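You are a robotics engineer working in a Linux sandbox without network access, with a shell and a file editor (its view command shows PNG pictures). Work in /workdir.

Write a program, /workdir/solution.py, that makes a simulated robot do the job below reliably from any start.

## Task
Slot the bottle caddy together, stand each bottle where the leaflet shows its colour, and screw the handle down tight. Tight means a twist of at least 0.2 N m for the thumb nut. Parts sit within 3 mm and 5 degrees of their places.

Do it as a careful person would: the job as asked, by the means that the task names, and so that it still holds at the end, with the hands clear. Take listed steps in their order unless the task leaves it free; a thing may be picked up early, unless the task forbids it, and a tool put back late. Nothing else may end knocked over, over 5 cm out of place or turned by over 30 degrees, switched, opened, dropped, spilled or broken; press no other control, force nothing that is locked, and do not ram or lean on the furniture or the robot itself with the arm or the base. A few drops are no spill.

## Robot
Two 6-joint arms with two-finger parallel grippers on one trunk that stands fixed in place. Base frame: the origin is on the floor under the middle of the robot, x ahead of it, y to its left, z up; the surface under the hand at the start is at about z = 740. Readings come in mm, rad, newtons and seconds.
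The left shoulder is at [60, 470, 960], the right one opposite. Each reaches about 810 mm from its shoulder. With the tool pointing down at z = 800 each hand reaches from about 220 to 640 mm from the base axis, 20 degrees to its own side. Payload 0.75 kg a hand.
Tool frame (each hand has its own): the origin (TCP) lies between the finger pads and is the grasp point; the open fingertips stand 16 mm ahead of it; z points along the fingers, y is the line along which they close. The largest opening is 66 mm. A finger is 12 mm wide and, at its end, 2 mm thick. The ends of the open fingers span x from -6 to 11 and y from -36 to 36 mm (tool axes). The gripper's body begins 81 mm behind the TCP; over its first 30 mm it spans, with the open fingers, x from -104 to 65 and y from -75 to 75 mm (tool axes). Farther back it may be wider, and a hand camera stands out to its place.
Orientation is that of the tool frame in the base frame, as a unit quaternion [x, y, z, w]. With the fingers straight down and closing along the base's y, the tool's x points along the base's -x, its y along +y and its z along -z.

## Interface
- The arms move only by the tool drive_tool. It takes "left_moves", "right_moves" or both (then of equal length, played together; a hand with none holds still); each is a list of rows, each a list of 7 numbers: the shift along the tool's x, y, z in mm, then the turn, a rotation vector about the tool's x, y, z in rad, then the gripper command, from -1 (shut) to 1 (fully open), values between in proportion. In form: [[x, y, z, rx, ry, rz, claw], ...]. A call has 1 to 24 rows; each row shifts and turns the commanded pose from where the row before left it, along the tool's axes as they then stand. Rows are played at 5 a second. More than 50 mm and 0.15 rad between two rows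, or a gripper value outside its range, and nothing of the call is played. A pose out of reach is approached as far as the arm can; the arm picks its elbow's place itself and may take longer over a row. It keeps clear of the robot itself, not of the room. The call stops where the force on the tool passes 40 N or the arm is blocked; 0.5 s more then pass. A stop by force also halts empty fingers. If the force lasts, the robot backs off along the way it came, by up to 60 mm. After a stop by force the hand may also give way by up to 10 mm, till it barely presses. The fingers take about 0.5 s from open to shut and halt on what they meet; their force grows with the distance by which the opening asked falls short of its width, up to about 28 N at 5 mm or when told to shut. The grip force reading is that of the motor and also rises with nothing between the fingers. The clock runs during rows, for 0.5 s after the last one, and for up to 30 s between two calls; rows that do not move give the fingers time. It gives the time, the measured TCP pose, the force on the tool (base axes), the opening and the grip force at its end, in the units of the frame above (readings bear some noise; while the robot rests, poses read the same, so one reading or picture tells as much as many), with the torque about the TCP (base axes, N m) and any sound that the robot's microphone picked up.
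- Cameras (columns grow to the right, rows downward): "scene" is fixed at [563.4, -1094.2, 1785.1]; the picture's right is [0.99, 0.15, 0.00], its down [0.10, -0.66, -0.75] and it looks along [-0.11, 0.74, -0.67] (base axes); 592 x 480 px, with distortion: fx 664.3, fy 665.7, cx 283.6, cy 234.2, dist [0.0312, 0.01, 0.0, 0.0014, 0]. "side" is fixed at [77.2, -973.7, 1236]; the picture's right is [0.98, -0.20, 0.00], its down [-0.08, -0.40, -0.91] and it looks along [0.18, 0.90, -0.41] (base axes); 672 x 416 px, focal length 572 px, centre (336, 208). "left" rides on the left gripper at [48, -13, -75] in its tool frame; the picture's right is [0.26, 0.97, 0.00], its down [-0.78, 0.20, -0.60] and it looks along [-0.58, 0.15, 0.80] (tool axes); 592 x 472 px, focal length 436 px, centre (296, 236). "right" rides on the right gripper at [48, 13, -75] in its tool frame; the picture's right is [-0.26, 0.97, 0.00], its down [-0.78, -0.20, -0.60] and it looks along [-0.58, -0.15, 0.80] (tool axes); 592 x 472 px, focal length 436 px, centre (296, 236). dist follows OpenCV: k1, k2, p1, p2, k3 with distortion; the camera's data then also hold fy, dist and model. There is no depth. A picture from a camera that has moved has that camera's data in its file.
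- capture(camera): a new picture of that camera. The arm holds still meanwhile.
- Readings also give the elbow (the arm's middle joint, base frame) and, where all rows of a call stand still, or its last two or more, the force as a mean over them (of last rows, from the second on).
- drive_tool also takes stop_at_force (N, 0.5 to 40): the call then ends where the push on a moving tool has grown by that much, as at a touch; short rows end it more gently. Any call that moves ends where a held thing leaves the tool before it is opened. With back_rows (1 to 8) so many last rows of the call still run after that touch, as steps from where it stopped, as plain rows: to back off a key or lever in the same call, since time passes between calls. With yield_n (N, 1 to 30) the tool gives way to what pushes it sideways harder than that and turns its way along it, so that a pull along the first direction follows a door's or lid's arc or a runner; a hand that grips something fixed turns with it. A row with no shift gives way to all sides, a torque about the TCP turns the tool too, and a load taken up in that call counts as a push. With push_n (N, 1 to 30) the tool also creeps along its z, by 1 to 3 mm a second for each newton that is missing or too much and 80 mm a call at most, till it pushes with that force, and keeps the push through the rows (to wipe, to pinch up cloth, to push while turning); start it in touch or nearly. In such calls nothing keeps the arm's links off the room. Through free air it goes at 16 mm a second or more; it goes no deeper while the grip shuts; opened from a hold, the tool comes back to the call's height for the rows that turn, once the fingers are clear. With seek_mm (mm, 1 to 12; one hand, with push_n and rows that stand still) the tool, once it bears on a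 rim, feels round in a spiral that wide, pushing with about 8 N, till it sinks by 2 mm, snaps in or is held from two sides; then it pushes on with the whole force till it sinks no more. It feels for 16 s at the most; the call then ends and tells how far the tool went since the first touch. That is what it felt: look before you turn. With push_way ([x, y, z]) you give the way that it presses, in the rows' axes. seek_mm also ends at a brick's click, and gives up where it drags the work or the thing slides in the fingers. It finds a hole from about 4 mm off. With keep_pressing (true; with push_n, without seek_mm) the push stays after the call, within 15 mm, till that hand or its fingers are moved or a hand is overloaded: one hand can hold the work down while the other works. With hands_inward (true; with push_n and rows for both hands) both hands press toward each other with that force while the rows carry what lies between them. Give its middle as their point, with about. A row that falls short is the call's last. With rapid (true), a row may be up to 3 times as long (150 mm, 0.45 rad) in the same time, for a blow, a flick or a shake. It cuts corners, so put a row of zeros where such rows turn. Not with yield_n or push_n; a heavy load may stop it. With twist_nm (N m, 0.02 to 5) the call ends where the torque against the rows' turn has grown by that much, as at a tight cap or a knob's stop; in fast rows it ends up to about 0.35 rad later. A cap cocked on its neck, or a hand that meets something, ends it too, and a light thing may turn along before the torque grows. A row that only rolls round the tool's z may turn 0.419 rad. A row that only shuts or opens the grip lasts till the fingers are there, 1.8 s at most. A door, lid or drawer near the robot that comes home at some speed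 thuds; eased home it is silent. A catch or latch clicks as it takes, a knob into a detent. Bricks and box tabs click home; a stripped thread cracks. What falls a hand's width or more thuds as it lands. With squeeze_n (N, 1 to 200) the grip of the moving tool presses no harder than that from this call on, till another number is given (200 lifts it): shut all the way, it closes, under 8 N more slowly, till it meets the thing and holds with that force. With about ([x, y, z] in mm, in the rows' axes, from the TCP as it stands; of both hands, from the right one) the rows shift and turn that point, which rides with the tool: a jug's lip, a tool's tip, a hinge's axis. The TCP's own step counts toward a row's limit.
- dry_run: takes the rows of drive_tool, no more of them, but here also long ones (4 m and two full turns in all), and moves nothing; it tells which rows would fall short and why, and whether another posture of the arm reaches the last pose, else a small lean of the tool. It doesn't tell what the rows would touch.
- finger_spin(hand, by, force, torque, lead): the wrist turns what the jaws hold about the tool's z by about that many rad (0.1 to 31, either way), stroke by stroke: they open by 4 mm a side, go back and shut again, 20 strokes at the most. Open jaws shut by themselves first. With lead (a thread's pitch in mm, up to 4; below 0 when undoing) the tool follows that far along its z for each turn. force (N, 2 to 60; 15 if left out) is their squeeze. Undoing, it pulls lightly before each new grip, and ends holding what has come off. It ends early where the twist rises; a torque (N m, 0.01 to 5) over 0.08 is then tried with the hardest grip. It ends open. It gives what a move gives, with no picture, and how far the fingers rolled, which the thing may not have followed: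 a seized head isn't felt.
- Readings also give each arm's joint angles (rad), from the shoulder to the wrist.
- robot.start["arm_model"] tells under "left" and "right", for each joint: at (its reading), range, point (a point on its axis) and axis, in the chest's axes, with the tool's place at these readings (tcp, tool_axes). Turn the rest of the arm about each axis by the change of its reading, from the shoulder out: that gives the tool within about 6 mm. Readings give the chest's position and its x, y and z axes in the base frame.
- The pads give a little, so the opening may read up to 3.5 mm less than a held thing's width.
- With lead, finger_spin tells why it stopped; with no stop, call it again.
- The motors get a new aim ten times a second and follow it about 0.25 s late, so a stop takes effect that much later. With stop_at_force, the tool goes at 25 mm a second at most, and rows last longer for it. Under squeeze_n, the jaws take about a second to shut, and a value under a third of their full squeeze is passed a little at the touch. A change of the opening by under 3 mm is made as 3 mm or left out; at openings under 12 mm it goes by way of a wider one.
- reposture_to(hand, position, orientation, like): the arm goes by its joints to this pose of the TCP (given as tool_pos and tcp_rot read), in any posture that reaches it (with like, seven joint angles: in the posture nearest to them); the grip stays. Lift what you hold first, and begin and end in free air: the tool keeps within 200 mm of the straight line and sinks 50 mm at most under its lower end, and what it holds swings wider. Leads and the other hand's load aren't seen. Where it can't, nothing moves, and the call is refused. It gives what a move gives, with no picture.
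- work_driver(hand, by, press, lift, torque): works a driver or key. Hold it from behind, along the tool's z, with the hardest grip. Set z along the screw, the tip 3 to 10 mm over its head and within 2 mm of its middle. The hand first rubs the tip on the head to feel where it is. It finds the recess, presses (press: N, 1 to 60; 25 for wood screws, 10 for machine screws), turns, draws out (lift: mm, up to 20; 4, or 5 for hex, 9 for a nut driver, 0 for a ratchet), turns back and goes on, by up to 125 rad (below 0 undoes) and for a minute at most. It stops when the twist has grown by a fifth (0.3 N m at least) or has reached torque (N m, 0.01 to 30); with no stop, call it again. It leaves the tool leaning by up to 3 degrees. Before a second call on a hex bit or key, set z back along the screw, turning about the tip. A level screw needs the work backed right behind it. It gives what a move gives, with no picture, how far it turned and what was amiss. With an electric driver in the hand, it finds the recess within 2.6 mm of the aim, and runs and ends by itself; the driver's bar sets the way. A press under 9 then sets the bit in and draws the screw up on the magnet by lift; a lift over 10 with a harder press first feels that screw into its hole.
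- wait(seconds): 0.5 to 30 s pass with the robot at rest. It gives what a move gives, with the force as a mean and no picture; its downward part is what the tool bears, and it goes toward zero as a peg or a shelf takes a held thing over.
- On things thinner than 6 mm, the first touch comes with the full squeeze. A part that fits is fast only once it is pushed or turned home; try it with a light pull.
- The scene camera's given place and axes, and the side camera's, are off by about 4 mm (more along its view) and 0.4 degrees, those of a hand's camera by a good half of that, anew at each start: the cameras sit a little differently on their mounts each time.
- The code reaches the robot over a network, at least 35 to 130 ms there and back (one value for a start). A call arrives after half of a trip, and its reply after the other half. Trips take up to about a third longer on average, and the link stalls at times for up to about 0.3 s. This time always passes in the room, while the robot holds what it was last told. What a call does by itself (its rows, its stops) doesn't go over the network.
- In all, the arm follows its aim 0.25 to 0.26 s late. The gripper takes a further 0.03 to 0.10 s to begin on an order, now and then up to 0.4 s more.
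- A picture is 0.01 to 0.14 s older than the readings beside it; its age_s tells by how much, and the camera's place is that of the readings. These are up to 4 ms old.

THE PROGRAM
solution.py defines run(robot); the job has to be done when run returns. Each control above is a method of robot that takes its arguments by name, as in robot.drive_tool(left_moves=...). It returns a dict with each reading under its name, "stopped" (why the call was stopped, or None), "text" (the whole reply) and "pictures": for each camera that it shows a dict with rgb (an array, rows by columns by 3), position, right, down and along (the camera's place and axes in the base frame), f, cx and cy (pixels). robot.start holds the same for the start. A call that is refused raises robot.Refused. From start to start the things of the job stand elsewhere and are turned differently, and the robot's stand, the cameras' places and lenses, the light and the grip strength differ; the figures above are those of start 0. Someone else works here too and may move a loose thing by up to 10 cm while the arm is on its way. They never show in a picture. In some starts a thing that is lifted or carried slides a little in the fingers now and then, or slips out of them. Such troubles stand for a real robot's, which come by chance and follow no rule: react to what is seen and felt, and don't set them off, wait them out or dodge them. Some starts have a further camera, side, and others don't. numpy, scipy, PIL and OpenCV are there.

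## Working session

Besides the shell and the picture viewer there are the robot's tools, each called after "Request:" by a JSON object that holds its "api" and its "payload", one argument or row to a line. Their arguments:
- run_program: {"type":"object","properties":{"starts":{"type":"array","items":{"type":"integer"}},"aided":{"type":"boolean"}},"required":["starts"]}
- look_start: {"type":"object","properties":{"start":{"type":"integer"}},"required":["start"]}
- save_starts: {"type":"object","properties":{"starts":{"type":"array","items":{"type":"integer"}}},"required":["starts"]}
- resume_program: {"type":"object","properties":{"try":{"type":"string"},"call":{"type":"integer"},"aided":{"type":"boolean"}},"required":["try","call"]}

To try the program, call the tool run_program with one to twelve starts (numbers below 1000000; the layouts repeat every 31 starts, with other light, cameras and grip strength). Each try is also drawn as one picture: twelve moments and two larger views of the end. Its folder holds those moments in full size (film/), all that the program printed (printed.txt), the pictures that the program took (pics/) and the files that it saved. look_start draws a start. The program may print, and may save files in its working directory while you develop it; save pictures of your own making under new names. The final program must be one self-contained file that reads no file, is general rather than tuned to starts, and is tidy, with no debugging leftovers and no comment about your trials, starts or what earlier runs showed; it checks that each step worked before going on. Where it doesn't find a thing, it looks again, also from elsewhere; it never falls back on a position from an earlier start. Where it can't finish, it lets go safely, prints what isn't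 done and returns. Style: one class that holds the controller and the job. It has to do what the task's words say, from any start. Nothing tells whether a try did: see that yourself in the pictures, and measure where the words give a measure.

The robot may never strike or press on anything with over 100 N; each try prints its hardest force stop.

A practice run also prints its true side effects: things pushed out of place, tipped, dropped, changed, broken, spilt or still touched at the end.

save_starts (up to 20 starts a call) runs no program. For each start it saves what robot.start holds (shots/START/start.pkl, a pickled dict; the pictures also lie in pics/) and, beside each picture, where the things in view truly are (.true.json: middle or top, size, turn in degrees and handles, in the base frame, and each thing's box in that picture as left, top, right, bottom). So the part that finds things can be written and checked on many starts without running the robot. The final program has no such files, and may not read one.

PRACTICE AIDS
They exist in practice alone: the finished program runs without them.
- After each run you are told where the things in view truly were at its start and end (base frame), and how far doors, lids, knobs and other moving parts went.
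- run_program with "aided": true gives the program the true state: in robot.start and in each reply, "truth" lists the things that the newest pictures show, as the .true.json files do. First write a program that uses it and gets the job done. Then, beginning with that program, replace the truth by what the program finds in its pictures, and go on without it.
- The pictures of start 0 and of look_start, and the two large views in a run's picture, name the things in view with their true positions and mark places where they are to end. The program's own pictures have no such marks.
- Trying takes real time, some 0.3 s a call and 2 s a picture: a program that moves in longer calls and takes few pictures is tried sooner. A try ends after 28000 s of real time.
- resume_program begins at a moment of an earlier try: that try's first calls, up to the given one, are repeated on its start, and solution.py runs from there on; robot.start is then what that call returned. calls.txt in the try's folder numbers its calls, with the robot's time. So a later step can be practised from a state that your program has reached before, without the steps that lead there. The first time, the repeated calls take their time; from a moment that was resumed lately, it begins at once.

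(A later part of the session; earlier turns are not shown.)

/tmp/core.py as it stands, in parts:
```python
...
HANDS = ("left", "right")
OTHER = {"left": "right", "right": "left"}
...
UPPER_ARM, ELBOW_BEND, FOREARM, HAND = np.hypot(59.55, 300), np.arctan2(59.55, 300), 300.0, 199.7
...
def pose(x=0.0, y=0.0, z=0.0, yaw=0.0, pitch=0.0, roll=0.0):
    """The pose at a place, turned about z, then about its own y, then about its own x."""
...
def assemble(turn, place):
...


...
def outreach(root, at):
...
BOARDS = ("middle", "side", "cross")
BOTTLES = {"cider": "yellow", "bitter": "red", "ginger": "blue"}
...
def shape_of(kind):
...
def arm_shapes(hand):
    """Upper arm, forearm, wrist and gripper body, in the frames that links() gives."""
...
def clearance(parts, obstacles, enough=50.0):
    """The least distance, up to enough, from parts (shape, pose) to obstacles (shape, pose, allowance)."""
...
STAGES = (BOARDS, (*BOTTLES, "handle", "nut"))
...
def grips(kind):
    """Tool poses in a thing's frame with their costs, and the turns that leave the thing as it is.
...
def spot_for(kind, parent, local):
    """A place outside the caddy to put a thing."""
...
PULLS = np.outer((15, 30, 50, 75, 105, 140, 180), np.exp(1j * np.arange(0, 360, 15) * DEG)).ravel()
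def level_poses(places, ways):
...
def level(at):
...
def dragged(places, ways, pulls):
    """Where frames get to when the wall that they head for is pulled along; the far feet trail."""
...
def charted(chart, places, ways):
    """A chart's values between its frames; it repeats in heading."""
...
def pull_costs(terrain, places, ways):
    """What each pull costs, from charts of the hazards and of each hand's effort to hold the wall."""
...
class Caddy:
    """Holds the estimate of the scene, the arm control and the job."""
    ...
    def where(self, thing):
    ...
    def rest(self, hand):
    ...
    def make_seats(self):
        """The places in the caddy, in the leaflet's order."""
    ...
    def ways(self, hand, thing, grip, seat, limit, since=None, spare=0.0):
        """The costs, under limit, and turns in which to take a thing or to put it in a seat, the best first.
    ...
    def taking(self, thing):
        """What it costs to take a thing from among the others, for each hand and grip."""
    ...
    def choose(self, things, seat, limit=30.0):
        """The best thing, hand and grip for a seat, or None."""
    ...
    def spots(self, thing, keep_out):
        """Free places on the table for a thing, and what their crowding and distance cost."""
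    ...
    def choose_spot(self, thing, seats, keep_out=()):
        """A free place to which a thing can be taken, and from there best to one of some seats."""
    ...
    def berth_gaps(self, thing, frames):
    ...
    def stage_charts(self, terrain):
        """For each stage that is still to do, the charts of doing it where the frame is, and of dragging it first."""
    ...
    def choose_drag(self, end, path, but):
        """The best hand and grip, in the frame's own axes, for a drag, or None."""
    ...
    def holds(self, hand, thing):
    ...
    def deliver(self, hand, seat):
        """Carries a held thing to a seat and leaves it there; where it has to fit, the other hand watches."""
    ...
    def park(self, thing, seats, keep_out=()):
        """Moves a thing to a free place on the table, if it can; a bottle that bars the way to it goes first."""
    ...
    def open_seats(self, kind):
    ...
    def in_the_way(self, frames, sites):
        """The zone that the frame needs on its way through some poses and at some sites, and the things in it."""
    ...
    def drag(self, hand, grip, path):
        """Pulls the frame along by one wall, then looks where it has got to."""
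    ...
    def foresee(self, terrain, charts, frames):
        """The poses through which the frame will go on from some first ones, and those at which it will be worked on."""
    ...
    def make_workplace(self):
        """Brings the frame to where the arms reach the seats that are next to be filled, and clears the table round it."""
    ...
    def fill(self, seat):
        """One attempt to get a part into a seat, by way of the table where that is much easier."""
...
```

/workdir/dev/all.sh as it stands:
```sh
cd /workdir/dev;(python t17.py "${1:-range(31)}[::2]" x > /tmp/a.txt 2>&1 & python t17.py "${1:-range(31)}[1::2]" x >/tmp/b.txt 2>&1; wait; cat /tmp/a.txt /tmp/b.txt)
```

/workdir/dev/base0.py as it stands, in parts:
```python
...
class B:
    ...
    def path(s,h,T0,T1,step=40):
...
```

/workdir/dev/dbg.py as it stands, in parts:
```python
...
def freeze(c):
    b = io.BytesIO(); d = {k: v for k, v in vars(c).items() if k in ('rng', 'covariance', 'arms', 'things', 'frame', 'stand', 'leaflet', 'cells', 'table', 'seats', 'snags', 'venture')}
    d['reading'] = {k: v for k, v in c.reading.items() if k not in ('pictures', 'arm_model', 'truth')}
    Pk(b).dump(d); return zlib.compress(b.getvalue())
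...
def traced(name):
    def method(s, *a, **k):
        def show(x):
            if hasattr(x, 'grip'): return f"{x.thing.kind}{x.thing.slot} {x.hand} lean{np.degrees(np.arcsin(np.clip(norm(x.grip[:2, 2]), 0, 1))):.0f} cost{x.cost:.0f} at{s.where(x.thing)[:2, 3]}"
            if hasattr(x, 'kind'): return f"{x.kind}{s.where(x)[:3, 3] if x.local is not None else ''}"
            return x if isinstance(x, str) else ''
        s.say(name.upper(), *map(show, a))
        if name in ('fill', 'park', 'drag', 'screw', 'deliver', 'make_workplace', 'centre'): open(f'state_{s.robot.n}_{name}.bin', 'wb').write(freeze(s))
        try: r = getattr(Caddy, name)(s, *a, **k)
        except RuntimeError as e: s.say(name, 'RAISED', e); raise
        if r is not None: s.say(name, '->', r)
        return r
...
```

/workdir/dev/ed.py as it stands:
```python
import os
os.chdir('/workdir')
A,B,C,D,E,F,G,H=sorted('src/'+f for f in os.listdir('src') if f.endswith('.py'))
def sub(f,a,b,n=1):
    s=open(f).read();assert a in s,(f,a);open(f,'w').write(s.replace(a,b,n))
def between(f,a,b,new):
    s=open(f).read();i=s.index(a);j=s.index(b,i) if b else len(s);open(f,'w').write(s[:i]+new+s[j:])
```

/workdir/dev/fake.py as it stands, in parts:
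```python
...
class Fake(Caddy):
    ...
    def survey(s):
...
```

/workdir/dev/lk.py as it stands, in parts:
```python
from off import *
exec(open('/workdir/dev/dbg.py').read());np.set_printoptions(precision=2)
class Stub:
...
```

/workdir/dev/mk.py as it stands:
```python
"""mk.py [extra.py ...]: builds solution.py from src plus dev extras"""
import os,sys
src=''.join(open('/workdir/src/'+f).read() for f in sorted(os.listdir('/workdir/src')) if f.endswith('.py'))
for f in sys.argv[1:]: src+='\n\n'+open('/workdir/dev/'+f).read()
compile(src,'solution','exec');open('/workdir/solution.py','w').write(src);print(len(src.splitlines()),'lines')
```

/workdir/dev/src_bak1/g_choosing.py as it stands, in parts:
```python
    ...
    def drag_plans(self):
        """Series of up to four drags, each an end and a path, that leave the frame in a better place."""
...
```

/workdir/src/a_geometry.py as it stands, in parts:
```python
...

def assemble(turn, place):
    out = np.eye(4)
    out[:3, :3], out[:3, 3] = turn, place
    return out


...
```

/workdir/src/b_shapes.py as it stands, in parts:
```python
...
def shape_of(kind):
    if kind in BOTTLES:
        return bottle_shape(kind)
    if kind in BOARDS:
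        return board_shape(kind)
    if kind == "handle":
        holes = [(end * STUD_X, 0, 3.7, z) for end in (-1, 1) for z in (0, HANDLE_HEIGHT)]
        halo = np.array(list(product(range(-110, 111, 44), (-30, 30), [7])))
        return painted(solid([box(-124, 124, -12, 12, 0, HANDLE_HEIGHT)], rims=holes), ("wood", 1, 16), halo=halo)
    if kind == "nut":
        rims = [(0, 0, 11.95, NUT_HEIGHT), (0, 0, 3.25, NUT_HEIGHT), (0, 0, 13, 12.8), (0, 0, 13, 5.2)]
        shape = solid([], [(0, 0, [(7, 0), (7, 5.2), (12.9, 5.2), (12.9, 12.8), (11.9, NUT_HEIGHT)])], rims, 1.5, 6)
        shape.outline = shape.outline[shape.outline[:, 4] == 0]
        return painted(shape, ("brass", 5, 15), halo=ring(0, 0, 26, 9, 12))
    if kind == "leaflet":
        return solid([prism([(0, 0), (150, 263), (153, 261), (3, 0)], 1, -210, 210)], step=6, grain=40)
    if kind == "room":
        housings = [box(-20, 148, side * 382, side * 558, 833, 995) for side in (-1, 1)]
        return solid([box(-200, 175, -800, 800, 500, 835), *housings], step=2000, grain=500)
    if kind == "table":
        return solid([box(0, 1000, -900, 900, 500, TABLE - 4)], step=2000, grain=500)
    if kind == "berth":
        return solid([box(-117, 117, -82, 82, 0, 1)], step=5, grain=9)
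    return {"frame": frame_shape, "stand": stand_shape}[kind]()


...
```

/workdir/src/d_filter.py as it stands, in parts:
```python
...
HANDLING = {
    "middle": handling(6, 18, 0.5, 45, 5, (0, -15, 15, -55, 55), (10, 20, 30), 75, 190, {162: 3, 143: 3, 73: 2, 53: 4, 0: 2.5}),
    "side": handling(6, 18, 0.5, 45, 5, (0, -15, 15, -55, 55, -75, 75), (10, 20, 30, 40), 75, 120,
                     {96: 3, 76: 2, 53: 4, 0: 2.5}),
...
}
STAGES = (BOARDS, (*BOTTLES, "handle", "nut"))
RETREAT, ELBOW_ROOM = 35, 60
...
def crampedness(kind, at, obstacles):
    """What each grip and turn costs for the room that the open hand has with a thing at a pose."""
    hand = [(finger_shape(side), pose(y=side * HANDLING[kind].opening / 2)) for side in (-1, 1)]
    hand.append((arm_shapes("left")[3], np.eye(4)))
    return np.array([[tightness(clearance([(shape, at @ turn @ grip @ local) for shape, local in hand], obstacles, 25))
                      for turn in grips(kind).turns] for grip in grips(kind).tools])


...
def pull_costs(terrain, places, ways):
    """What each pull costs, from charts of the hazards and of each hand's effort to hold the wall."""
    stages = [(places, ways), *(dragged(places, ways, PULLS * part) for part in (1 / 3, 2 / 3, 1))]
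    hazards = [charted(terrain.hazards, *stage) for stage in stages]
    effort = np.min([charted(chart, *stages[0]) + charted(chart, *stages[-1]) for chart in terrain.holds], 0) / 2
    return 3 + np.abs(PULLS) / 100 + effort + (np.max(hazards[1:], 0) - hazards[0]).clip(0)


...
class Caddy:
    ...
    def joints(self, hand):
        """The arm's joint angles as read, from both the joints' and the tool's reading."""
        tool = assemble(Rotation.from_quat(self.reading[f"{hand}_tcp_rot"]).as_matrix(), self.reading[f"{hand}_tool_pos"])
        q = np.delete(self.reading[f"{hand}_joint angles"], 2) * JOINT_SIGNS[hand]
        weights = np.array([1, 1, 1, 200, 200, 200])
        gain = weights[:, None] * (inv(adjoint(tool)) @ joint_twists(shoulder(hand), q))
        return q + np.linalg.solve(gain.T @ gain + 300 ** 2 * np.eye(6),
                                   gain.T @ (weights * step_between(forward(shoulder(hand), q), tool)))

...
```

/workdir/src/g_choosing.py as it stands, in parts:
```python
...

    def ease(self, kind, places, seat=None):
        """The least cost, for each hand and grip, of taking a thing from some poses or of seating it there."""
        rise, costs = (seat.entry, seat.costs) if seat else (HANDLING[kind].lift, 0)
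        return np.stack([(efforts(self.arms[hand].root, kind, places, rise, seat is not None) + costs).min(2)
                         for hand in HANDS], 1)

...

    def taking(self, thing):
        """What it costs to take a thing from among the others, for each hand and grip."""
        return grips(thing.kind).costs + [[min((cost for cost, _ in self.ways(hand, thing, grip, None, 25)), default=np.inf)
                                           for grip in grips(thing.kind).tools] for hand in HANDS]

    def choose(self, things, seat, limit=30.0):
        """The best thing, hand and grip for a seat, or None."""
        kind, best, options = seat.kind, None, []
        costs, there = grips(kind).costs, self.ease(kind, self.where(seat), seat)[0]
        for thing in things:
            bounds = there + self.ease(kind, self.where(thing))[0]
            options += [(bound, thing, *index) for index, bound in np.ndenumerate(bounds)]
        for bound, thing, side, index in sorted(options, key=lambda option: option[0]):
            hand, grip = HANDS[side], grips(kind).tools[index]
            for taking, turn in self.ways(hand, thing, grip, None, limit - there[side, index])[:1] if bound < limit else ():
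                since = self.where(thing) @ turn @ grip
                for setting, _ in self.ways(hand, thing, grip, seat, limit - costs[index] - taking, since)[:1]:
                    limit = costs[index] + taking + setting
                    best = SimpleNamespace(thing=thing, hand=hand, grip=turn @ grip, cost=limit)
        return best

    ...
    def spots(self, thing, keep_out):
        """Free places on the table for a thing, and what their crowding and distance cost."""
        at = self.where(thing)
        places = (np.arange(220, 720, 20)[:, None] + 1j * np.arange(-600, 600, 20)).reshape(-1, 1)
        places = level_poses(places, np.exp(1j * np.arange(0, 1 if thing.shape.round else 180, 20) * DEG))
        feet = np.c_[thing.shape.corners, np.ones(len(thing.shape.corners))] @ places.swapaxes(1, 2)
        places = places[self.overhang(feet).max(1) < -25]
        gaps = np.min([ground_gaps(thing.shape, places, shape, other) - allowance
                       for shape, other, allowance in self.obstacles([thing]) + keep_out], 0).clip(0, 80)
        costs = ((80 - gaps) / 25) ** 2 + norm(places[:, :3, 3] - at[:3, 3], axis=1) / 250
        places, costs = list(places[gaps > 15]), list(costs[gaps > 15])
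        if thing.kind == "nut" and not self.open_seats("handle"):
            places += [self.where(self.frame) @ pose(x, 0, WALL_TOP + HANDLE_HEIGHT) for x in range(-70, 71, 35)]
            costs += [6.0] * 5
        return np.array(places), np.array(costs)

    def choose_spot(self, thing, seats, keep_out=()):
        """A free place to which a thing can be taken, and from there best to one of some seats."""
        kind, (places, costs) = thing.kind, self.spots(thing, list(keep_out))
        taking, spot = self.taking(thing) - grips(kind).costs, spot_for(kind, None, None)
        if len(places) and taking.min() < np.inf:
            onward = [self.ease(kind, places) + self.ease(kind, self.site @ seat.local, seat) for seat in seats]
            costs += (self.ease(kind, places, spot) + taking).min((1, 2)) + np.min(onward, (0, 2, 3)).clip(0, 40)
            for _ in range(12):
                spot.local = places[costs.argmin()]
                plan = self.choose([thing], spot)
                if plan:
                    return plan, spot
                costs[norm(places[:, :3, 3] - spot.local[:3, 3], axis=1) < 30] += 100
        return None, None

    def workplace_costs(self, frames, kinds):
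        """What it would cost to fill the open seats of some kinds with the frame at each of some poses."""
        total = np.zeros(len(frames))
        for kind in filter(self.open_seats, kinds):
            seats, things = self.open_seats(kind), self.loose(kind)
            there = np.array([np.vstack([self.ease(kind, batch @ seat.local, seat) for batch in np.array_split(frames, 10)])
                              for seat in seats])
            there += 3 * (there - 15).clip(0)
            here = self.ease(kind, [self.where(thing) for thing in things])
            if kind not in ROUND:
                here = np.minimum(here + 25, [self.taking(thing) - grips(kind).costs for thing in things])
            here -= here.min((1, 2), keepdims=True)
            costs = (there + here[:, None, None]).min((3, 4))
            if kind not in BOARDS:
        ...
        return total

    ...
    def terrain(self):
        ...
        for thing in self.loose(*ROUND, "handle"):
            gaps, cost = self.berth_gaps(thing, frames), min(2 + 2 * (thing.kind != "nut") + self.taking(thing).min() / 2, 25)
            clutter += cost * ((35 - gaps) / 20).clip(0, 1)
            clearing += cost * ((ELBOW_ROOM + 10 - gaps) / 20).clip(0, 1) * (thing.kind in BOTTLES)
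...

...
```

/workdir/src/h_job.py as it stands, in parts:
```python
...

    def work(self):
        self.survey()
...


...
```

```bash
cd /workdir/dev && cat > /tmp/e.py <<'EOF'
from ed import *
sub(D,'(0, -15, 15, -55, 55), (10, 20, 30)','(0, -15, 15, -55, 55), (10, 20, 25, 30)')
sub(D,'(10, 20, 30, 40), 75, 120','(10, 20, 28, 34, 40), 75, 120')
sub(G,'''            here -= here.min((1, 2), keepdims=True)
''','''            if kind in BOARDS:
                here[:, HANDS.index(OTHER[self.nearer(self.stand)])] = np.inf
            here -= here.min((1, 2), keepdims=True)
''')
sub(G,'''    def ease(self''','''    def nearer(self, thing):
        return min(HANDS, key=lambda hand: outreach(self.arms[hand].root, self.where(thing)))

    def ease(self''')
sub(H,'''                at = self.where(thing)
                root = min((arm.root for arm in self.arms.values()), key=lambda root: outreach(root, at))
''','''                at, root = self.where(thing), self.arms[self.nearer(thing)].root
''')
between(G,'    def taking(','    def choose(','''    def taking(self, thing):
        """What it costs to take a thing from among the others, for each hand and grip."""
        return np.array([[min((cost for cost, _ in self.ways(hand, thing, grip, None, 25)), default=np.inf)
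                          for grip in grips(thing.kind).tools] for hand in HANDS])

''')
sub(G,'[self.taking(thing) - grips(kind).costs for','[self.taking(thing) for')
sub(G,'''            gaps, cost = self.berth_gaps(thing, frames), min(2 + 2 * (thing.kind != "nut") + self.taking(thing).min() / 2, 25)
''','''            gaps, effort = self.berth_gaps(thing, frames), (self.taking(thing) + grips(thing.kind).costs).min()
            cost = min(effort / 2, 21) + (2 if thing.kind == "nut" else 4)
''')
between(G,'    def choose_spot','    def workplace_costs','''    def choose_spot(self, thing, seats, keep_out=()):
        """The plan and the free place to which to take a thing, so that it goes on well to one of some seats."""
        kind, (places, costs), taking = thing.kind, self.spots(thing, list(keep_out)), self.taking(thing)
        best, least = (None, None), np.inf
        if len(places):
            seating = np.min([self.ease(kind, self.site @ seat.local, seat) for seat in seats], 0)
            bounds = (costs + (self.ease(kind, places, spot_for(kind, None, None)) + taking).min((1, 2))
                      + (self.ease(kind, places) + seating).min((1, 2)).clip(0, 50))
            for _ in range(25):
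                index = bounds.argmin()
                if bounds[index] >= least - 4:
                    break
                spot = spot_for(kind, None, places[index])
                plan = self.choose([thing], spot)
                cost = costs[index] + plan.cost + min((self.taking(spot) + seating).min(), 50) if plan else np.inf
                if cost < least:
                    best, least = (plan, spot), cost
                bounds[norm(places[:, :3, 3] - spot.local[:3, 3], axis=1) < 30] += 100
        return best

''')
EOF
./py /tmp/e.py; time bash all.sh "[12,23,26,22,9,5]" | cut -c1-400
```

```text
Traceback (most recent call last):
  File "/workdir/dev/t17.py", line 28, in <module>
    c=one(st)
  File "/workdir/dev/fake.py", line 40, in one
    try: c.work()
         ~~~~~~^^
  File "/tmp/core.py", line 1954, in work
    self.make_workplace()
    ~~~~~~~~~~~~~~~~~~~^^
  File "/tmp/core.py", line 1921, in make_workplace
    self.park(thing, self.open_seats(thing.kind), zone)
    ~~~~~~~~~^^^^^^^^^^^^^^^^^^^^^^^^^^^^^^^^^^^^^^^^^^
  File "/workdir/dev/fake.py", line 30, in park
    def park(s,t,*a): s.log.append('P');return Caddy.park(s,t,*a)
                                               ~~~~~~~~~~^^^^^^^^
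  File "/tmp/core.py", line 1856, in park
    plan, spot = self.choose_spot(thing, seats, keep_out)
                 ~~~~~~~~~~~~~~~~^^^^^^^^^^^^^^^^^^^^^^^^
  File "/tmp/core.py", line 1570, in choose_spot
    cost = costs[index] + plan.cost + min((self.taking(spot) + seating).min(), 50) if plan else np.inf
                                           ~~~~~~~~~~~^^^^^^
  File "/tmp/core.py", line 1517, in taking
    return np.array([[min((cost for cost, _ in self.ways(hand, thing, grip, None, 25)), default=np.inf)
                                               ~~~~~~~~~^^^^^^^^^^^^^^^^^^^^^^^^^^^^^
  File "/tmp/core.py", line 1498, in ways
    extras += tightness(clearance([(thing.shape, place) for place in lifting(root, kind, at)[1:]], obstacles, 25))
                                    ^^^^^^^^^^^
AttributeError: 'types.SimpleNamespace' object has no attribute 'shape'
Traceback (most recent call last):
  File "/workdir/dev/t17.py", line 28, in <module>
    c=one(st)
  File "/workdir/dev/fake.py", line 40, in one
    try: c.work()
         ~~~~~~^^
  File "/tmp/core.py", line 1954, in work
    self.make_workplace()
    ~~~~~~~~~~~~~~~~~~~^^
  File "/tmp/core.py", line 1921, in make_workplace
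    self.park(thing, self.open_seats(thing.kind), zone)
    ~~~~~~~~~^^^^^^^^^^^^^^^^^^^^^^^^^^^^^^^^^^^^^^^^^^
  File "/workdir/dev/fake.py", line 30, in park
    def park(s,t,*a): s.log.append('P');return Caddy.park(s,t,*a)
                                               ~~~~~~~~~~^^^^^^^^
  File "/tmp/core.py", line 1856, in park
    plan, spot = self.choose_spot(thing, seats, keep_out)
                 ~~~~~~~~~~~~~~~~^^^^^^^^^^^^^^^^^^^^^^^^
  File "/tmp/core.py", line 1570, in choose_spot
    cost = costs[index] + plan.cost + min((self.taking(spot) + seating).min(), 50) if plan else np.inf
                                           ~~~~~~~~~~~^^^^^^
  File "/tmp/core.py", line 1517, in taking
    return np.array([[min((cost for cost, _ in self.ways(hand, thing, grip, None, 25)), default=np.inf)
                                               ~~~~~~~~~^^^^^^^^^^^^^^^^^^^^^^^^^^^^^
  File "/tmp/core.py", line 1498, in ways
    extras += tightness(clearance([(thing.shape, place) for place in lifting(root, kind, at)[1:]], obstacles, 25))
                                    ^^^^^^^^^^^
AttributeError: 'types.SimpleNamespace' object has no attribute 'shape'
real	0m11.210s
user	0m19.799s
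sys	0m0.659s
```

```bash
cd /workdir/dev && cat > /tmp/e.py <<'EOF'
from ed import *
sub(G,'clearance([(thing.shape, place) for place in lifting','clearance([(shape_of(kind), place) for place in lifting')
between(H,'    def work(self)',None,'''    def assemble(self):
        """Fills the seats that are still open, in the leaflet's order."""
        for kinds in STAGES:
            if any(map(self.open_seats, kinds)) and not any(seat.thing for seat in self.seats if seat.kind in BOTTLES):
                self.make_workplace()
            for kind in kinds:
                for _ in range(8):
                    if self.open_seats(kind):
                        self.fill(max(self.open_seats(kind), key=lambda seat: self.where(seat)[0, 3]))
                if self.open_seats(kind):
                    raise RuntimeError(f"the {kind} is not in its place")

    def recover(self):
        """Notes what has failed, and puts back what a hand still holds."""
        if self.venture:
            self.snags.append(self.venture)
        for hand, arm in self.arms.items():
            if arm.held:
                self.deliver(hand, arm.held.home)

    def work(self):
        for attempt in range(8):
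            try:
                self.recover()
                self.survey()
                self.seats = self.seats or self.make_seats()
                self.assemble()
                break
            except (RuntimeError, self.robot.Refused) as trouble:
                print(f"Trouble: {trouble}")
        for hand in HANDS:
            self.rest(hand)


def run(robot):
    Caddy(robot).work()
''')
sub(A,'def assemble(turn','def pose_of(turn');sub(A,'assemble(','pose_of(');sub(D,'assemble(','pose_of(',9)
sub('dev/dbg.py',"'table', 'seats'","'table', 'site', 'seats'")
sub('dev/dbg.py',"if name in ('fill', 'park',","if name in ('recover', 'fill', 'park',")
sub('dev/fake.py','try: c.work()','try: c.survey();c.seats=c.make_seats();c.assemble()')
EOF
./py /tmp/e.py; time bash all.sh "[12,23,26,22,9,5]" | cut -c1-400
```

```text
12 22s (580,-68,169) P P DR(441,-59,174) DR(368,-44,171) DR(354,-41,171) DR(368,-40,170) DR(353,-38,170) midL25:11 sidR40:15 DR(369,-102,147)  ok
26 27s (488,69,164) P P P P P DL(416,89,164) DL(418,32,9) DR(427,-75,50) DL(349,-64,82) P hanL33:15 P  ok
9 19s (508,-108,4) P P DR(431,-35,158) DR(428,-26,162) DR(433,-20,158) DR(420,-20,160) midL25:12 sidL40:13 croL30:18 DR(483,-21,149) DR(418,-99,107) DR(410,-71,107) P hanL33:13  ok
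23 15s (597,-43,12) P P P P DR(436,-115,21) DR(437,-204,52) DR(448,-195,53) DR(366,-126,94) DR(371,-140,93) DL(369,-65,92) DR(371,-205,91) DR(370,-65,91) DR(371,-205,90) DR(370,-65,91) midL25:14 sidL40:17  FAIL no hand can take the cross to its place @fill
  cross [370.4  -98.53] 28.5 left 22 1 [-1.3   1.17  0.62  0.68  1.24 -1.5 ] inf (3, 'f+', 'side') [-1.3   1.08  0.51  0.65  1.39 -1.37] 3.1 (34, 'f-', 'frame') take [5.7, 5.7]
  cross [370.4  -98.53] 62.1 left 34 0 [-1.26  1.19  0.52  0.52  1.3   1.76] inf (4, 'f+', 'side') [-1.26  1.18  0.26  0.5   1.54  1.89] inf (34, 'f+', 'frame') take [5.6, 5.6]
22 23s (471,131,112) P P P DL(436,111,130) DR(436,-40,103) DL(430,-63,108) P bitR45:12 P P  ok
5 24s (489,-119,76) P P DL(414,-81,108) DR(373,-56,91) DR(370,-42,90) sidL28:13 croL30:19 P P  ok
real	1m9.245s
user	2m8.470s
sys	0m2.466s
```

```bash
cd /workdir/dev && cat > /tmp/e.py <<'EOF'
from ed import *
sub(D,'STAGES = (BOARDS, (','STAGES = (("middle", "side"), ("cross",), (')
sub(D,'return 3 + np.abs(PULLS)','return 4 + np.abs(PULLS)')
EOF
./py /tmp/e.py; ./py t19.py 12 | head -9 | cut -c1-200; bash all.sh "[12,23]" | cut -c1-400
```

```text
best sites [('(510,240,100)', 117), ('(350,-60,160)', 126), ('(350,-80,120)', 130), ('(490,280,110)', 133), ('(410,-20,160)', 137), ('(390,-20,120)', 140), ('(470,-20,150)', 143)]
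(580,-68,169) stay [314.87] V [146.84] haz [0.] end 1 holds [array([18.56]), array([0.53])] right
(524,22,143) stay [203.98] V [132.53] haz [7.64] end 1 holds [array([0.12]), array([1.93])] left
(530,38,136) stay [138.33] V [126.36] haz [9.32] end 1 holds [array([0.03]), array([6.46])] left
(527,30,140) stay [171.77] V [129.28] haz [9.18] end 1 holds [array([0.1]), array([2.83])] left
(530,38,136) stay [138.33] V [126.36] haz [9.32] end 1 holds [array([0.03]), array([6.46])] left
(527,30,140) stay [171.77] V [129.28] haz [9.18] end 1 holds [array([0.1]), array([2.83])] left
(530,38,136) stay [138.33] V [126.36] haz [9.32] end 1 holds [array([0.03]), array([6.46])] left
best sites [('(370,-40,0)', 71), ('(490,20,60)', 79), ('(370,-20,30)', 82), ('(410,-20,40)', 83), ('(450,-60,20)', 84), ('(390,-60,160)', 85), ('(530,60,50)', 87)]
12 47s (580,-68,169) P P P DR(524,22,143) DL(530,38,136) DL(527,30,140) DL(530,38,136) midL30:13 sidL34:14 DL(471,-45,178) DR(366,-44,179) DR(350,-99,154)  ok
23 31s (597,-43,12) P P P P DR(422,-87,14) DR(427,-198,53) DR(368,-92,91) DR(371,-79,92) midL25:22 sidL40:19 DL(371,-49,92) DL(397,-61,80) croL30:16 DL(370,-62,92) P  ok
```

```bash
cd /workdir/dev && cat > /tmp/e.py <<'EOF'
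from ed import *
between(D,'def drags(','# ---------------------------------------------------------------- the controller','''def drag_plans(terrain, staying, chart, at, gain=2.0):
    """Series of drags from a pose that gain enough over staying, the best first; a drag is an end and a path."""
    beam, plans, enough = [(0.0, at, [])], [], charted(staying, *level(at))[0] - gain
    for _ in range(5):
        starts = [(spent, level(frame)[0], end * level(frame)[1], end, drags) for spent, frame, drags in beam for end in (-1, 1)]
        spent, places, ways = (np.array([start[k] for start in starts])[:, None] for k in range(3))
        costs, reached = spent + pull_costs(terrain, places, ways), dragged(places, ways, PULLS)

        def best(totals):
            for index, pull in zip(*np.unravel_index(np.argsort(totals, None)[:30], totals.shape)):
                _, place, way, end, drags = starts[index]
                place, way = dragged(place, way, PULLS[pull] * np.linspace(1e-6, 1, 13))
                yield totals[index, pull], costs[index, pull], [*drags, (end, level_poses(place, end * way))]
        plans += [plan for plan in best(costs + charted(staying, *reached)) if plan[0] < enough]
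        beam = [(cost, drags[-1][1][-1], drags) for _, cost, drags in best(costs + charted(chart, *reached))]
    return [drags for _, _, drags in sorted(plans, key=lambda plan: plan[0])]


''')
between(H,'    def foresee(','        sites = np.array([frames[0]','''    def foresee(self, terrain, later, drags):
        """The poses through which the frame goes by some drags and in the later stages, and where it is worked on."""
        frames, sites = [self.where(self.frame)], []
        for stage in (*later, None):
            frames += [at for _, path in drags for at in path[2::2]]
            sites.append(frames[-1])
            drags = next(iter(drag_plans(terrain, *stage, frames[-1])), []) if stage else []
        return np.array(frames), np.array(sites)

    def make_workplace(self):
        """Brings the frame to where the arms reach the seats that are next to be filled, and clears the table round it."""
        terrain = self.terrain()
        stage, *later = self.stage_charts(terrain)
        for count in range(10):
            for drags in (*drag_plans(terrain, *stage, self.where(self.frame), 2 + count / 2), []):
                hold = drags and self.choose_drag(*drags[0], self.in_the_way(*self.foresee(terrain, [], drags))[1])
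                if hold:
                    break
            frames, sites = self.foresee(terrain, later, drags)
            (zone, things), self.site = self.in_the_way(frames, sites), sites[-1]
            for thing in things:
                self.park(thing, self.open_seats(thing.kind), zone)
            if not drags:
                return
            hold = self.choose_drag(*drags[0], [])
            if hold:
                self.drag(*hold, drags[0][1])

''')
between(H,'        sites = np.array([frames[0]','    def fill(','')
EOF
./py /tmp/e.py; time bash all.sh | cut -c1-400
```

```text
Still running in the background as job /tmp/bash_jobs.1000/6061b3ca959a (pid 2790).
```

```bash
cat /tmp/bash_jobs.1000/6061b3ca959a/stdout | sed 's/ P/P/g'; cd /workdir/dev; python mk.py dbg.py; df -h /workdir | tail -1
```

```text
0 37s (486,37,161)PPPPP DL(385,67,162) DR(381,6,138) DR(334,-61,106)  ok
2 40s (479,170,121)PPP DL(503,211,105) DL(413,117,70) DL(334,-17,94)P nutL0:12  ok
4 38s (441,127,79)PPP DL(397,116,62) DL(401,95,68) DL(319,-40,92)P  ok
6 29s (510,-20,44)PP DL(452,-64,49) DL(370,-1,90) DR(370,-51,90)  ok
8 37s (390,40,90)PPP sidL10:13 DL(360,-74,111)P  ok
10 34s (544,-16,14)PPPPP DR(442,-43,14) DL(433,59,153) DR(436,-67,117) DR(418,-130,140)P hanL43:19  ok
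12 33s (580,-68,169)PP DR(402,-57,175) DR(353,-47,173) DR(348,-39,170) midL25:11 sidR40:14 DR(359,-83,153)  ok
14 39s (459,141,4)PPP DL(473,38,45) DL(371,53,87) DR(381,-19,92) DL(370,-40,97) ginR33:11P  ok
16 40s (468,-35,76)PPPP DL(394,-69,108) DR(332,35,89) DR(331,-70,89)  ok
18 37s (522,-112,42)PPP DR(407,-190,37) DR(358,-128,69) DL(354,-33,82) sidL28:12P hanL33:18P  ok
20 39s (431,-19,155)PP DL(432,47,132) DR(332,28,90) DR(332,-47,90)P  ok
22 41s (471,131,112)PP DL(455,106,123) DR(406,137,110)PP DL(408,123,111) DR(429,-51,100)P bitR45:12 ginR33:11P  ok
24 43s (529,130,4)PPP DL(481,136,0)P DL(499,36,42) DL(402,7,69) DL(330,-70,95)  ok
26 42s (488,69,164)PPPPP DL(416,89,164) DL(415,12,17) DR(456,-82,59) DL(351,-144,96)P hanL33:15  ok
28 43s (535,34,171)PPPP DL(410,87,162) DL(396,48,180) DR(415,-52,41) DL(330,-48,73)P hanL33:11  ok
30 39s (503,-15,20)PPPPP DR(374,-7,5) DL(372,34,167) DR(446,-89,137) DR(350,-60,109)  ok
1 39s (442,146,90)PPPP DL(401,141,72) DL(347,83,92) DL(350,-57,94)P  ok
3 39s (485,244,103) !slack-0.06PPPP DL(383,233,61) DL(389,72,84) DL(350,-0,102) croL23:14P  ok
5 31s (489,-119,76)PP DR(484,-96,71) DL(410,-63,103) DR(370,-41,86) sidL34:15 croL30:14PP  ok
7 34s (458,-24,94)PPP DL(412,-64,118) DR(332,19,96) DR(335,-56,94)P  ok
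9 11s (508,-108,4)PPP DR(501,-50,159) DR(501,-168,121) DR(396,-62,93) DR(388,-58,90)  FAIL no hand can take the middle to its place @fill
  middle [388.48 -57.85] 5.7 left 22 1 [-0.93  0.93  1.05 -0.44  0.78  0.9 ] 0.6 (2, 'wrist', 'frame') [-0.93  0.78  0.68 -0.32  1.26  0.67] 0.1 (40, 'body', 'bitter') take [4.6]
  middle [388.48 -57.85] 8.8 left 3 1 [-0.93  0.91  1.04 -0.34  0.86  0.82] 0.5 (2, 'wrist', 'frame') [-0.93  0.79  0.64 -0.26  1.37  0.65] 0.1 (40, 'body', 'bitter') take [4.2]
11 35s (549,-20,11)PPPP DR(476,48,163) DL(409,79,160) DR(409,-38,122) DR(352,-50,97)P nutR45:12  ok
13 33s (471,-13,80)PP DL(369,45,118)P DR(343,-63,95)P hanL33:14P nutL45:12  ok
15 35s (601,55,106)PPP DL(517,51,138) DR(420,80,110) DR(390,-35,89)PP hanL33:11  ok
17 44s (514,61,108)PPPPP DL(474,119,115) DR(390,37,77) DL(334,-64,99)  ok
19 42s (443,38,88)PPP DL(431,59,93) DR(391,37,76) DL(335,-64,98)P  ok
21 37s (501,1,16)PP DR(416,-88,35) DL(433,-32,48) DL(333,-14,90)  ok
23 34s (597,-43,12)PPPP DR(458,-139,29) DR(457,-208,52) DR(433,-195,63) DR(370,-79,97) midL25:14 sidL40:16 DL(374,-66,95) DL(431,-60,71) DL(374,-66,95)P  ok
25 46s (549,-40,175)PPPPP DR(411,49,155) DR(342,-23,113)P  ok
27 44s (540,119,165)PP DL(468,138,165) DL(415,39,24) DR(461,3,49) DL(350,-24,88)PP cidR45:11P hanL23:13P  ok
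29 39s (435,27,96)P DL(392,54,112) DR(343,-38,85)P bitR45:14P nutL45:12  ok
2071 lines
/dev/vda        252G  2.3G   79G   3% /
```

```bash
cd /workdir/dev && cat > /tmp/e.py <<'EOF'
from ed import *
sub(D,'''    hand.append((arm_shapes("left")[3], np.eye(4)))
''','''    hand += [(arm_shapes("left")[3], np.eye(4)), (arm_shapes("left")[2], pose(z=-HAND, yaw=np.pi / 4))]
''')
EOF
./py /tmp/e.py; bash all.sh "[9,23]" | cut -c1-400; python mk.py dbg.py
```

```text
9 35s (508,-108,4) P P DR(431,-35,158) DR(436,-29,162) DR(427,-20,160) midL25:13 sidL40:13 DR(414,-59,177) croL30:14 DR(442,-170,139) DR(429,-147,135) P hanL33:16  ok
23 36s (597,-43,12) P P P P DR(419,-55,6) DR(431,-159,47) DR(429,-216,61) DR(367,-102,96) DR(369,-74,98) DR(370,-60,100) sidL28:12 DL(428,-57,75) croL30:14 DL(370,-60,100) P  ok
2071 lines
```

Request:
{"api": "run_program", "payload": {
  "starts": [93,94,96,101,103,115]
}}

```text
start 93: the program ran to its end; ended at 1582 s after 962 calls; force stops 0; side effects: none; picture: runs/031_start93/film.png
truly, at the start (base frame, mm): caddy frame middle [486.0, 36.0, 834.0], turned -19.0 degrees; side board middle [370.0, 377.0, 779.0], turned -132.0 degrees; side board middle [399.0, 351.0, 779.0], turned -132.0 degrees; middle board middle [427.0, 325.0, 779.0], turned -132.0 degrees; cross board middle [455.0, 300.0, 779.0], turned -132.0 degrees; cross board middle [483.0, 274.0, 779.0], turned -132.0 degrees; bitter stubby bottle middle [228.0, -113.0, 812.0], turned 144.0 degrees; bitter stubby bottle middle [408.0, -333.0, 812.0], turned 175.0 degrees; cider stubby bottle middle [286.0, -319.0, 812.0], turned 32.0 degrees; cider stubby bottle middle [302.0, -194.0, 812.0], turned 152.0 degrees; ginger stubby bottle middle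 [467.0, -221.0, 812.0], turned 164.0 degrees; ginger stubby bottle middle [271.0, -482.0, 812.0], turned 110.0 degrees; handle bar middle [570.0, 298.0, 747.0], turned -104.0 degrees; thumb nut middle [411.0, -115.0, 747.0], turned 161.0 degrees; thumb nut middle [259.0, 108.0, 747.0], turned 87.0 degrees; board stand middle [427.0, 325.0, 751.0], turned -132.0 degrees
truly, at the end (base frame, mm): caddy frame middle [326.0, -69.0, 834.0], turned -88.0 degrees; side board middle [394.0, -66.0, 783.0], turned 92.0 degrees; side board middle [257.0, -71.0, 783.0], turned 92.0 degrees; middle board middle [325.0, -69.0, 783.0], turned 92.0 degrees; cross board middle [324.0, -35.0, 783.0], turned -178.0 degrees; cross board middle [327.0, -102.0, 783.0], turned -178.0 degrees; bitter stubby bottle middle [290.0, -2.0, 824.0], turned 180.0 degrees; bitter stubby bottle middle [362.0, -134.0, 824.0], turned -106.0 degrees; cider stubby bottle middle [292.0, -69.0, 824.0], turned 79.0 degrees; cider stubby bottle middle [360.0, -68.0, 824.0], turned -173.0 degrees; ginger stubby bottle middle [357.0, 2.0, 824.0], turned -134.0 degrees; ginger stubby bottle middle [295.0, -139.0, 824.0], turned 62.0 degrees; handle bar middle [326.0, -69.0, 912.0], turned -88.0 degrees; thumb nut middle [330.0, -180.0, 927.0], turned -104.0 degrees; thumb nut middle [367.0, 522.0, 747.0], turned 159.0 degrees; board stand middle [428.0, 324.0, 751.0], turned -133.0 degrees
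Trouble: the right arm can't lift the bitter
Trouble: the bitter slipped out of the right hand
Trouble: the nut is not on its stud
Trouble: the right arm can't lift the nut
Trouble: the nut slipped out of the right hand
Trouble: can't find: nut
Trouble: can't find: nut
Trouble: can't find: nut
calls 962 looks 393 cpu 217

start 94: the program ran to its end; ended at 1338 s after 800 calls; force stops 0; side effects: none; picture: runs/031_start94/film.png
truly, at the start (base frame, mm): caddy frame middle [442.0, 146.0, 834.0], turned -90.0 degrees; side board middle [292.0, 410.0, 779.0], turned -92.0 degrees; side board middle [330.0, 408.0, 779.0], turned -92.0 degrees; middle board middle [368.0, 407.0, 779.0], turned -92.0 degrees; cross board middle [406.0, 406.0, 779.0], turned -92.0 degrees; cross board middle [444.0, 405.0, 779.0], turned -92.0 degrees; bitter stubby bottle middle [448.0, -134.0, 812.0], turned 160.0 degrees; bitter stubby bottle middle [558.0, -200.0, 812.0], turned 99.0 degrees; cider stubby bottle middle [322.0, -235.0, 812.0], turned -107.0 degrees; cider stubby bottle middle [508.0, -352.0, 812.0], turned -96.0 degrees; ginger stubby bottle middle [358.0, -145.0, 812.0], turned 90.0 degrees; ginger stubby bottle middle [329.0, -363.0, 812.0], turned -166.0 degrees; handle bar middle [562.0, 393.0, 747.0], turned -84.0 degrees; thumb nut middle [602.0, 194.0, 747.0], turned -56.0 degrees; thumb nut middle [276.0, 94.0, 747.0], turned 23.0 degrees; board stand middle [368.0, 407.0, 751.0], turned -92.0 degrees
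truly, at the end (base frame, mm): caddy frame middle [337.0, -49.0, 834.0], turned -90.0 degrees; side board middle [404.0, -48.0, 783.0], turned -90.0 degrees; side board middle [268.0, -48.0, 783.0], turned -90.0 degrees; middle board middle [337.0, -48.0, 783.0], turned -90.0 degrees; cross board middle [336.0, -81.0, 783.0], turned 180.0 degrees; cross board middle [336.0, -14.0, 783.0], turned 0.0 degrees; bitter stubby bottle middle [305.0, 20.0, 824.0], turned -126.0 degrees; bitter stubby bottle middle [370.0, -116.0, 824.0], turned 130.0 degrees; cider stubby bottle middle [301.0, -49.0, 824.0], turned -91.0 degrees; cider stubby bottle middle [372.0, -50.0, 824.0], turned -51.0 degrees; ginger stubby bottle middle [302.0, -116.0, 824.0], turned 42.0 degrees; ginger stubby bottle middle [370.0, 20.0, 824.0], turned -106.0 degrees; handle bar middle [337.0, -48.0, 912.0], turned -90.0 degrees; thumb nut middle [336.0, -160.0, 927.0], turned -137.0 degrees; thumb nut middle [337.0, 62.0, 927.0], turned -76.0 degrees; board stand middle [365.0, 408.0, 751.0], turned -92.0 degrees
calls 800 looks 321 cpu 188

start 96: the program ran to its end; ended at 1497 s after 867 calls; force stops 0; side effects: none; picture: runs/031_start96/film.png
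truly, at the start (base frame, mm): caddy frame middle [485.0, 244.0, 834.0], turned 103.0 degrees; side board middle [246.0, 462.0, 779.0], turned -77.0 degrees; side board middle [283.0, 471.0, 779.0], turned -77.0 degrees; middle board middle [320.0, 480.0, 779.0], turned -77.0 degrees; cross board middle [357.0, 489.0, 779.0], turned -77.0 degrees; cross board middle [394.0, 497.0, 779.0], turned -77.0 degrees; bitter stubby bottle middle [570.0, -296.0, 812.0], turned -128.0 degrees; bitter stubby bottle middle [389.0, -74.0, 812.0], turned -106.0 degrees; cider stubby bottle middle [465.0, -192.0, 812.0], turned -141.0 degrees; cider stubby bottle middle [301.0, 205.0, 812.0], turned 164.0 degrees; ginger stubby bottle middle [338.0, 117.0, 812.0], turned -139.0 degrees; ginger stubby bottle middle [539.0, -3.0, 812.0], turned 98.0 degrees; handle bar middle [468.0, 580.0, 747.0], turned -62.0 degrees; thumb nut middle [590.0, 112.0, 747.0], turned -98.0 degrees; thumb nut middle [317.0, -66.0, 747.0], turned -162.0 degrees; board stand middle [320.0, 480.0, 751.0], turned -77.0 degrees
truly, at the end (base frame, mm): caddy frame middle [366.0, -41.0, 834.0], turned 105.0 degrees; side board middle [300.0, -59.0, 783.0], turned -75.0 degrees; side board middle [432.0, -23.0, 783.0], turned -75.0 degrees; middle board middle [366.0, -41.0, 783.0], turned -75.0 degrees; cross board middle [375.0, -73.0, 783.0], turned -165.0 degrees; cross board middle [357.0, -9.0, 783.0], turned -165.0 degrees; bitter stubby bottle middle [416.0, -97.0, 824.0], turned -53.0 degrees; bitter stubby bottle middle [315.0, 16.0, 824.0], turned -16.0 degrees; cider stubby bottle middle [400.0, -32.0, 824.0], turned -96.0 degrees; cider stubby bottle middle [335.0, -49.0, 824.0], turned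 117.0 degrees; ginger stubby bottle middle [381.0, 33.0, 824.0], turned -129.0 degrees; ginger stubby bottle middle [351.0, -116.0, 824.0], turned 68.0 degrees; handle bar middle [366.0, -41.0, 912.0], turned 105.0 degrees; thumb nut middle [395.0, -148.0, 927.0], turned -151.0 degrees; thumb nut middle [337.0, 66.0, 927.0], turned 87.0 degrees; board stand middle [320.0, 480.0, 751.0], turned -77.0 degrees
Trouble: the right arm was stopped on its way
Trouble: the left arm was stopped on its way
Trouble: the nut slipped out of the left hand
calls 867 looks 331 cpu 205

start 101: the program ran to its end; ended at 1170 s after 700 calls; force stops 0; side effects: none; picture: runs/031_start101/film.png
truly, at the start (base frame, mm): caddy frame middle [390.0, 40.0, 834.0], turned -90.0 degrees; side board middle [204.0, 325.0, 779.0], turned -83.0 degrees; side board middle [242.0, 330.0, 779.0], turned -83.0 degrees; middle board middle [280.0, 335.0, 779.0], turned -83.0 degrees; cross board middle [317.0, 339.0, 779.0], turned -83.0 degrees; cross board middle [355.0, 344.0, 779.0], turned -83.0 degrees; bitter stubby bottle middle [442.0, -187.0, 812.0], turned -102.0 degrees; bitter stubby bottle middle [407.0, -434.0, 812.0], turned 153.0 degrees; cider stubby bottle middle [238.0, -324.0, 812.0], turned -56.0 degrees; cider stubby bottle middle [231.0, 55.0, 812.0], turned -37.0 degrees; ginger stubby bottle middle [270.0, -200.0, 812.0], turned 113.0 degrees; ginger stubby bottle middle [447.0, -286.0, 812.0], turned 53.0 degrees; handle bar middle [452.0, 428.0, 747.0], turned 91.0 degrees; thumb nut middle [227.0, -70.0, 747.0], turned -117.0 degrees; thumb nut middle [522.0, -24.0, 747.0], turned 143.0 degrees; board stand middle [280.0, 335.0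, 751.0], turned -83.0 degrees
truly, at the end (base frame, mm): caddy frame middle [312.0, -36.0, 834.0], turned -115.0 degrees; side board middle [250.0, -8.0, 783.0], turned 65.0 degrees; side board middle [374.0, -65.0, 783.0], turned -115.0 degrees; middle board middle [312.0, -36.0, 783.0], turned -115.0 degrees; cross board middle [298.0, -67.0, 783.0], turned -25.0 degrees; cross board middle [327.0, -6.0, 783.0], turned -24.0 degrees; bitter stubby bottle middle [310.0, 40.0, 824.0], turned -35.0 degrees; bitter stubby bottle middle [315.0, -113.0, 824.0], turned -156.0 degrees; cider stubby bottle middle [343.0, -52.0, 824.0], turned -18.0 degrees; cider stubby bottle middle [281.0, -21.0, 824.0], turned 47.0 degrees; ginger stubby bottle middle [255.0, -82.0, 824.0], turned -151.0 degrees; ginger stubby bottle middle [371.0, 13.0, 824.0], turned 88.0 degrees; handle bar middle [312.0, -36.0, 912.0], turned 65.0 degrees; thumb nut middle [266.0, -137.0, 927.0], turned -56.0 degrees; thumb nut middle [359.0, 65.0, 927.0], turned 154.0 degrees; board stand middle [282.0, 335.0, 751.0], turned -83.0 degrees
calls 700 looks 265 cpu 149

start 103: the program ran to its end; ended at 1386 s after 826 calls; force stops 0; side effects: none; picture: runs/031_start103/film.png
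truly, at the start (base frame, mm): caddy frame middle [544.0, -16.0, 834.0], turned -166.0 degrees; side board middle [420.0, 315.0, 779.0], turned -116.0 degrees; side board middle [454.0, 298.0, 779.0], turned -116.0 degrees; middle board middle [488.0, 282.0, 779.0], turned -116.0 degrees; cross board middle [523.0, 265.0, 779.0], turned -116.0 degrees; cross board middle [557.0, 248.0, 779.0], turned -116.0 degrees; bitter stubby bottle middle [606.0, -218.0, 812.0], turned 76.0 degrees; bitter stubby bottle middle [304.0, -318.0, 812.0], turned 34.0 degrees; cider stubby bottle middle [308.0, -421.0, 812.0], turned 54.0 degrees; cider stubby bottle middle [564.0, -321.0, 812.0], turned -147.0 degrees; ginger stubby bottle middle [351.0, 96.0, 812.0], turned -43.0 degrees; ginger stubby bottle middle [340.0, -209.0, 812.0], turned -133.0 degrees; handle bar middle [715.0, 300.0, 747.0], turned 88.0 degrees; thumb nut middle [489.0, -181.0, 747.0], turned 78.0 degrees; thumb nut middle [412.0, -155.0, 747.0], turned 175.0 degrees; board stand middle [488.0, 282.0, 751.0], turned -116.0 degrees
truly, at the end (base frame, mm): caddy frame middle [412.0, -132.0, 834.0], turned 134.0 degrees; side board middle [363.0, -179.0, 783.0], turned -46.0 degrees; side board middle [460.0, -84.0, 783.0], turned -46.0 degrees; middle board middle [411.0, -132.0, 783.0], turned -46.0 degrees; cross board middle [435.0, -156.0, 783.0], turned -135.0 degrees; cross board middle [388.0, -107.0, 783.0], turned 44.0 degrees; bitter stubby bottle middle [340.0, -108.0, 824.0], turned -164.0 degrees; bitter stubby bottle middle [482.0, -155.0, 824.0], turned 3.0 degrees; cider stubby bottle middle [436.0, -108.0, 824.0], turned 97.0 degrees; cider stubby bottle middle [389.0, -154.0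, 824.0], turned -119.0 degrees; ginger stubby bottle middle [387.0, -61.0, 824.0], turned -103.0 degrees; ginger stubby bottle middle [436.0, -204.0, 824.0], turned -133.0 degrees; handle bar middle [715.0, 300.0, 747.0], turned 88.0 degrees; thumb nut middle [601.0, -433.0, 747.0], turned 62.0 degrees; thumb nut middle [540.0, -516.0, 747.0], turned 101.0 degrees
Trouble: can't find: leaflet
Trouble: no hand can take the handle to its place
Trouble: no hand can take the handle to its place
Trouble: no hand can take the handle to its place
Trouble: no hand can take the handle to its place
Trouble: no hand can take the handle to its place
Trouble: no hand can take the handle to its place
Trouble: no hand can take the handle to its place
calls 826 looks 363 cpu 210

start 115: the program ran to its end; ended at 1502 s after 893 calls; force stops 0; side effects: none; picture: runs/031_start115/film.png
truly, at the start (base frame, mm): caddy frame middle [471.0, 131.0, 834.0], turned 112.0 degrees; side board middle [273.0, 401.0, 779.0], turned -76.0 degrees; side board middle [310.0, 410.0, 779.0], turned -76.0 degrees; middle board middle [346.0, 420.0, 779.0], turned -76.0 degrees; cross board middle [383.0, 429.0, 779.0], turned -76.0 degrees; cross board middle [420.0, 438.0, 779.0], turned -76.0 degrees; bitter stubby bottle middle [478.0, -274.0, 812.0], turned 163.0 degrees; bitter stubby bottle middle [729.0, -220.0, 812.0], turned -30.0 degrees; cider stubby bottle middle [615.0, -402.0, 812.0], turned 114.0 degrees; cider stubby bottle middle [599.0, -195.0, 812.0], turned 71.0 degrees; ginger stubby bottle middle [502.0, -57.0, 812.0], turned 145.0 degrees; ginger stubby bottle middle [604.0, -72.0, 812.0], turned 73.0 degrees; handle bar middle [534.0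, 439.0, 747.0], turned 76.0 degrees; thumb nut middle [677.0, 320.0, 747.0], turned 98.0 degrees; thumb nut middle [389.0, 286.0, 747.0], turned 128.0 degrees; board stand middle [346.0, 420.0, 751.0], turned -76.0 degrees
truly, at the end (base frame, mm): caddy frame middle [424.0, -64.0, 834.0], turned 107.0 degrees; side board middle [358.0, -83.0, 783.0], turned -73.0 degrees; side board middle [489.0, -45.0, 783.0], turned -73.0 degrees; middle board middle [424.0, -64.0, 783.0], turned -73.0 degrees; cross board middle [414.0, -32.0, 783.0], turned 17.0 degrees; cross board middle [434.0, -96.0, 783.0], turned -164.0 degrees; bitter stubby bottle middle [476.0, -118.0, 824.0], turned -135.0 degrees; bitter stubby bottle middle [371.0, -8.0, 824.0], turned 91.0 degrees; cider stubby bottle middle [457.0, -53.0, 824.0], turned 162.0 degrees; cider stubby bottle middle [391.0, -72.0, 824.0], turned 44.0 degrees; ginger stubby bottle middle [411.0, -138.0, 824.0], turned 118.0 degrees; ginger stubby bottle middle [437.0, 12.0, 824.0], turned 90.0 degrees; handle bar middle [424.0, -65.0, 912.0], turned 107.0 degrees; thumb nut middle [392.0, 42.0, 927.0], turned 64.0 degrees; thumb nut middle [456.0, -170.0, 927.0], turned 54.0 degrees; board stand middle [348.0, 420.0, 751.0], turned -76.0 degrees
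calls 893 looks 315 cpu 168
```

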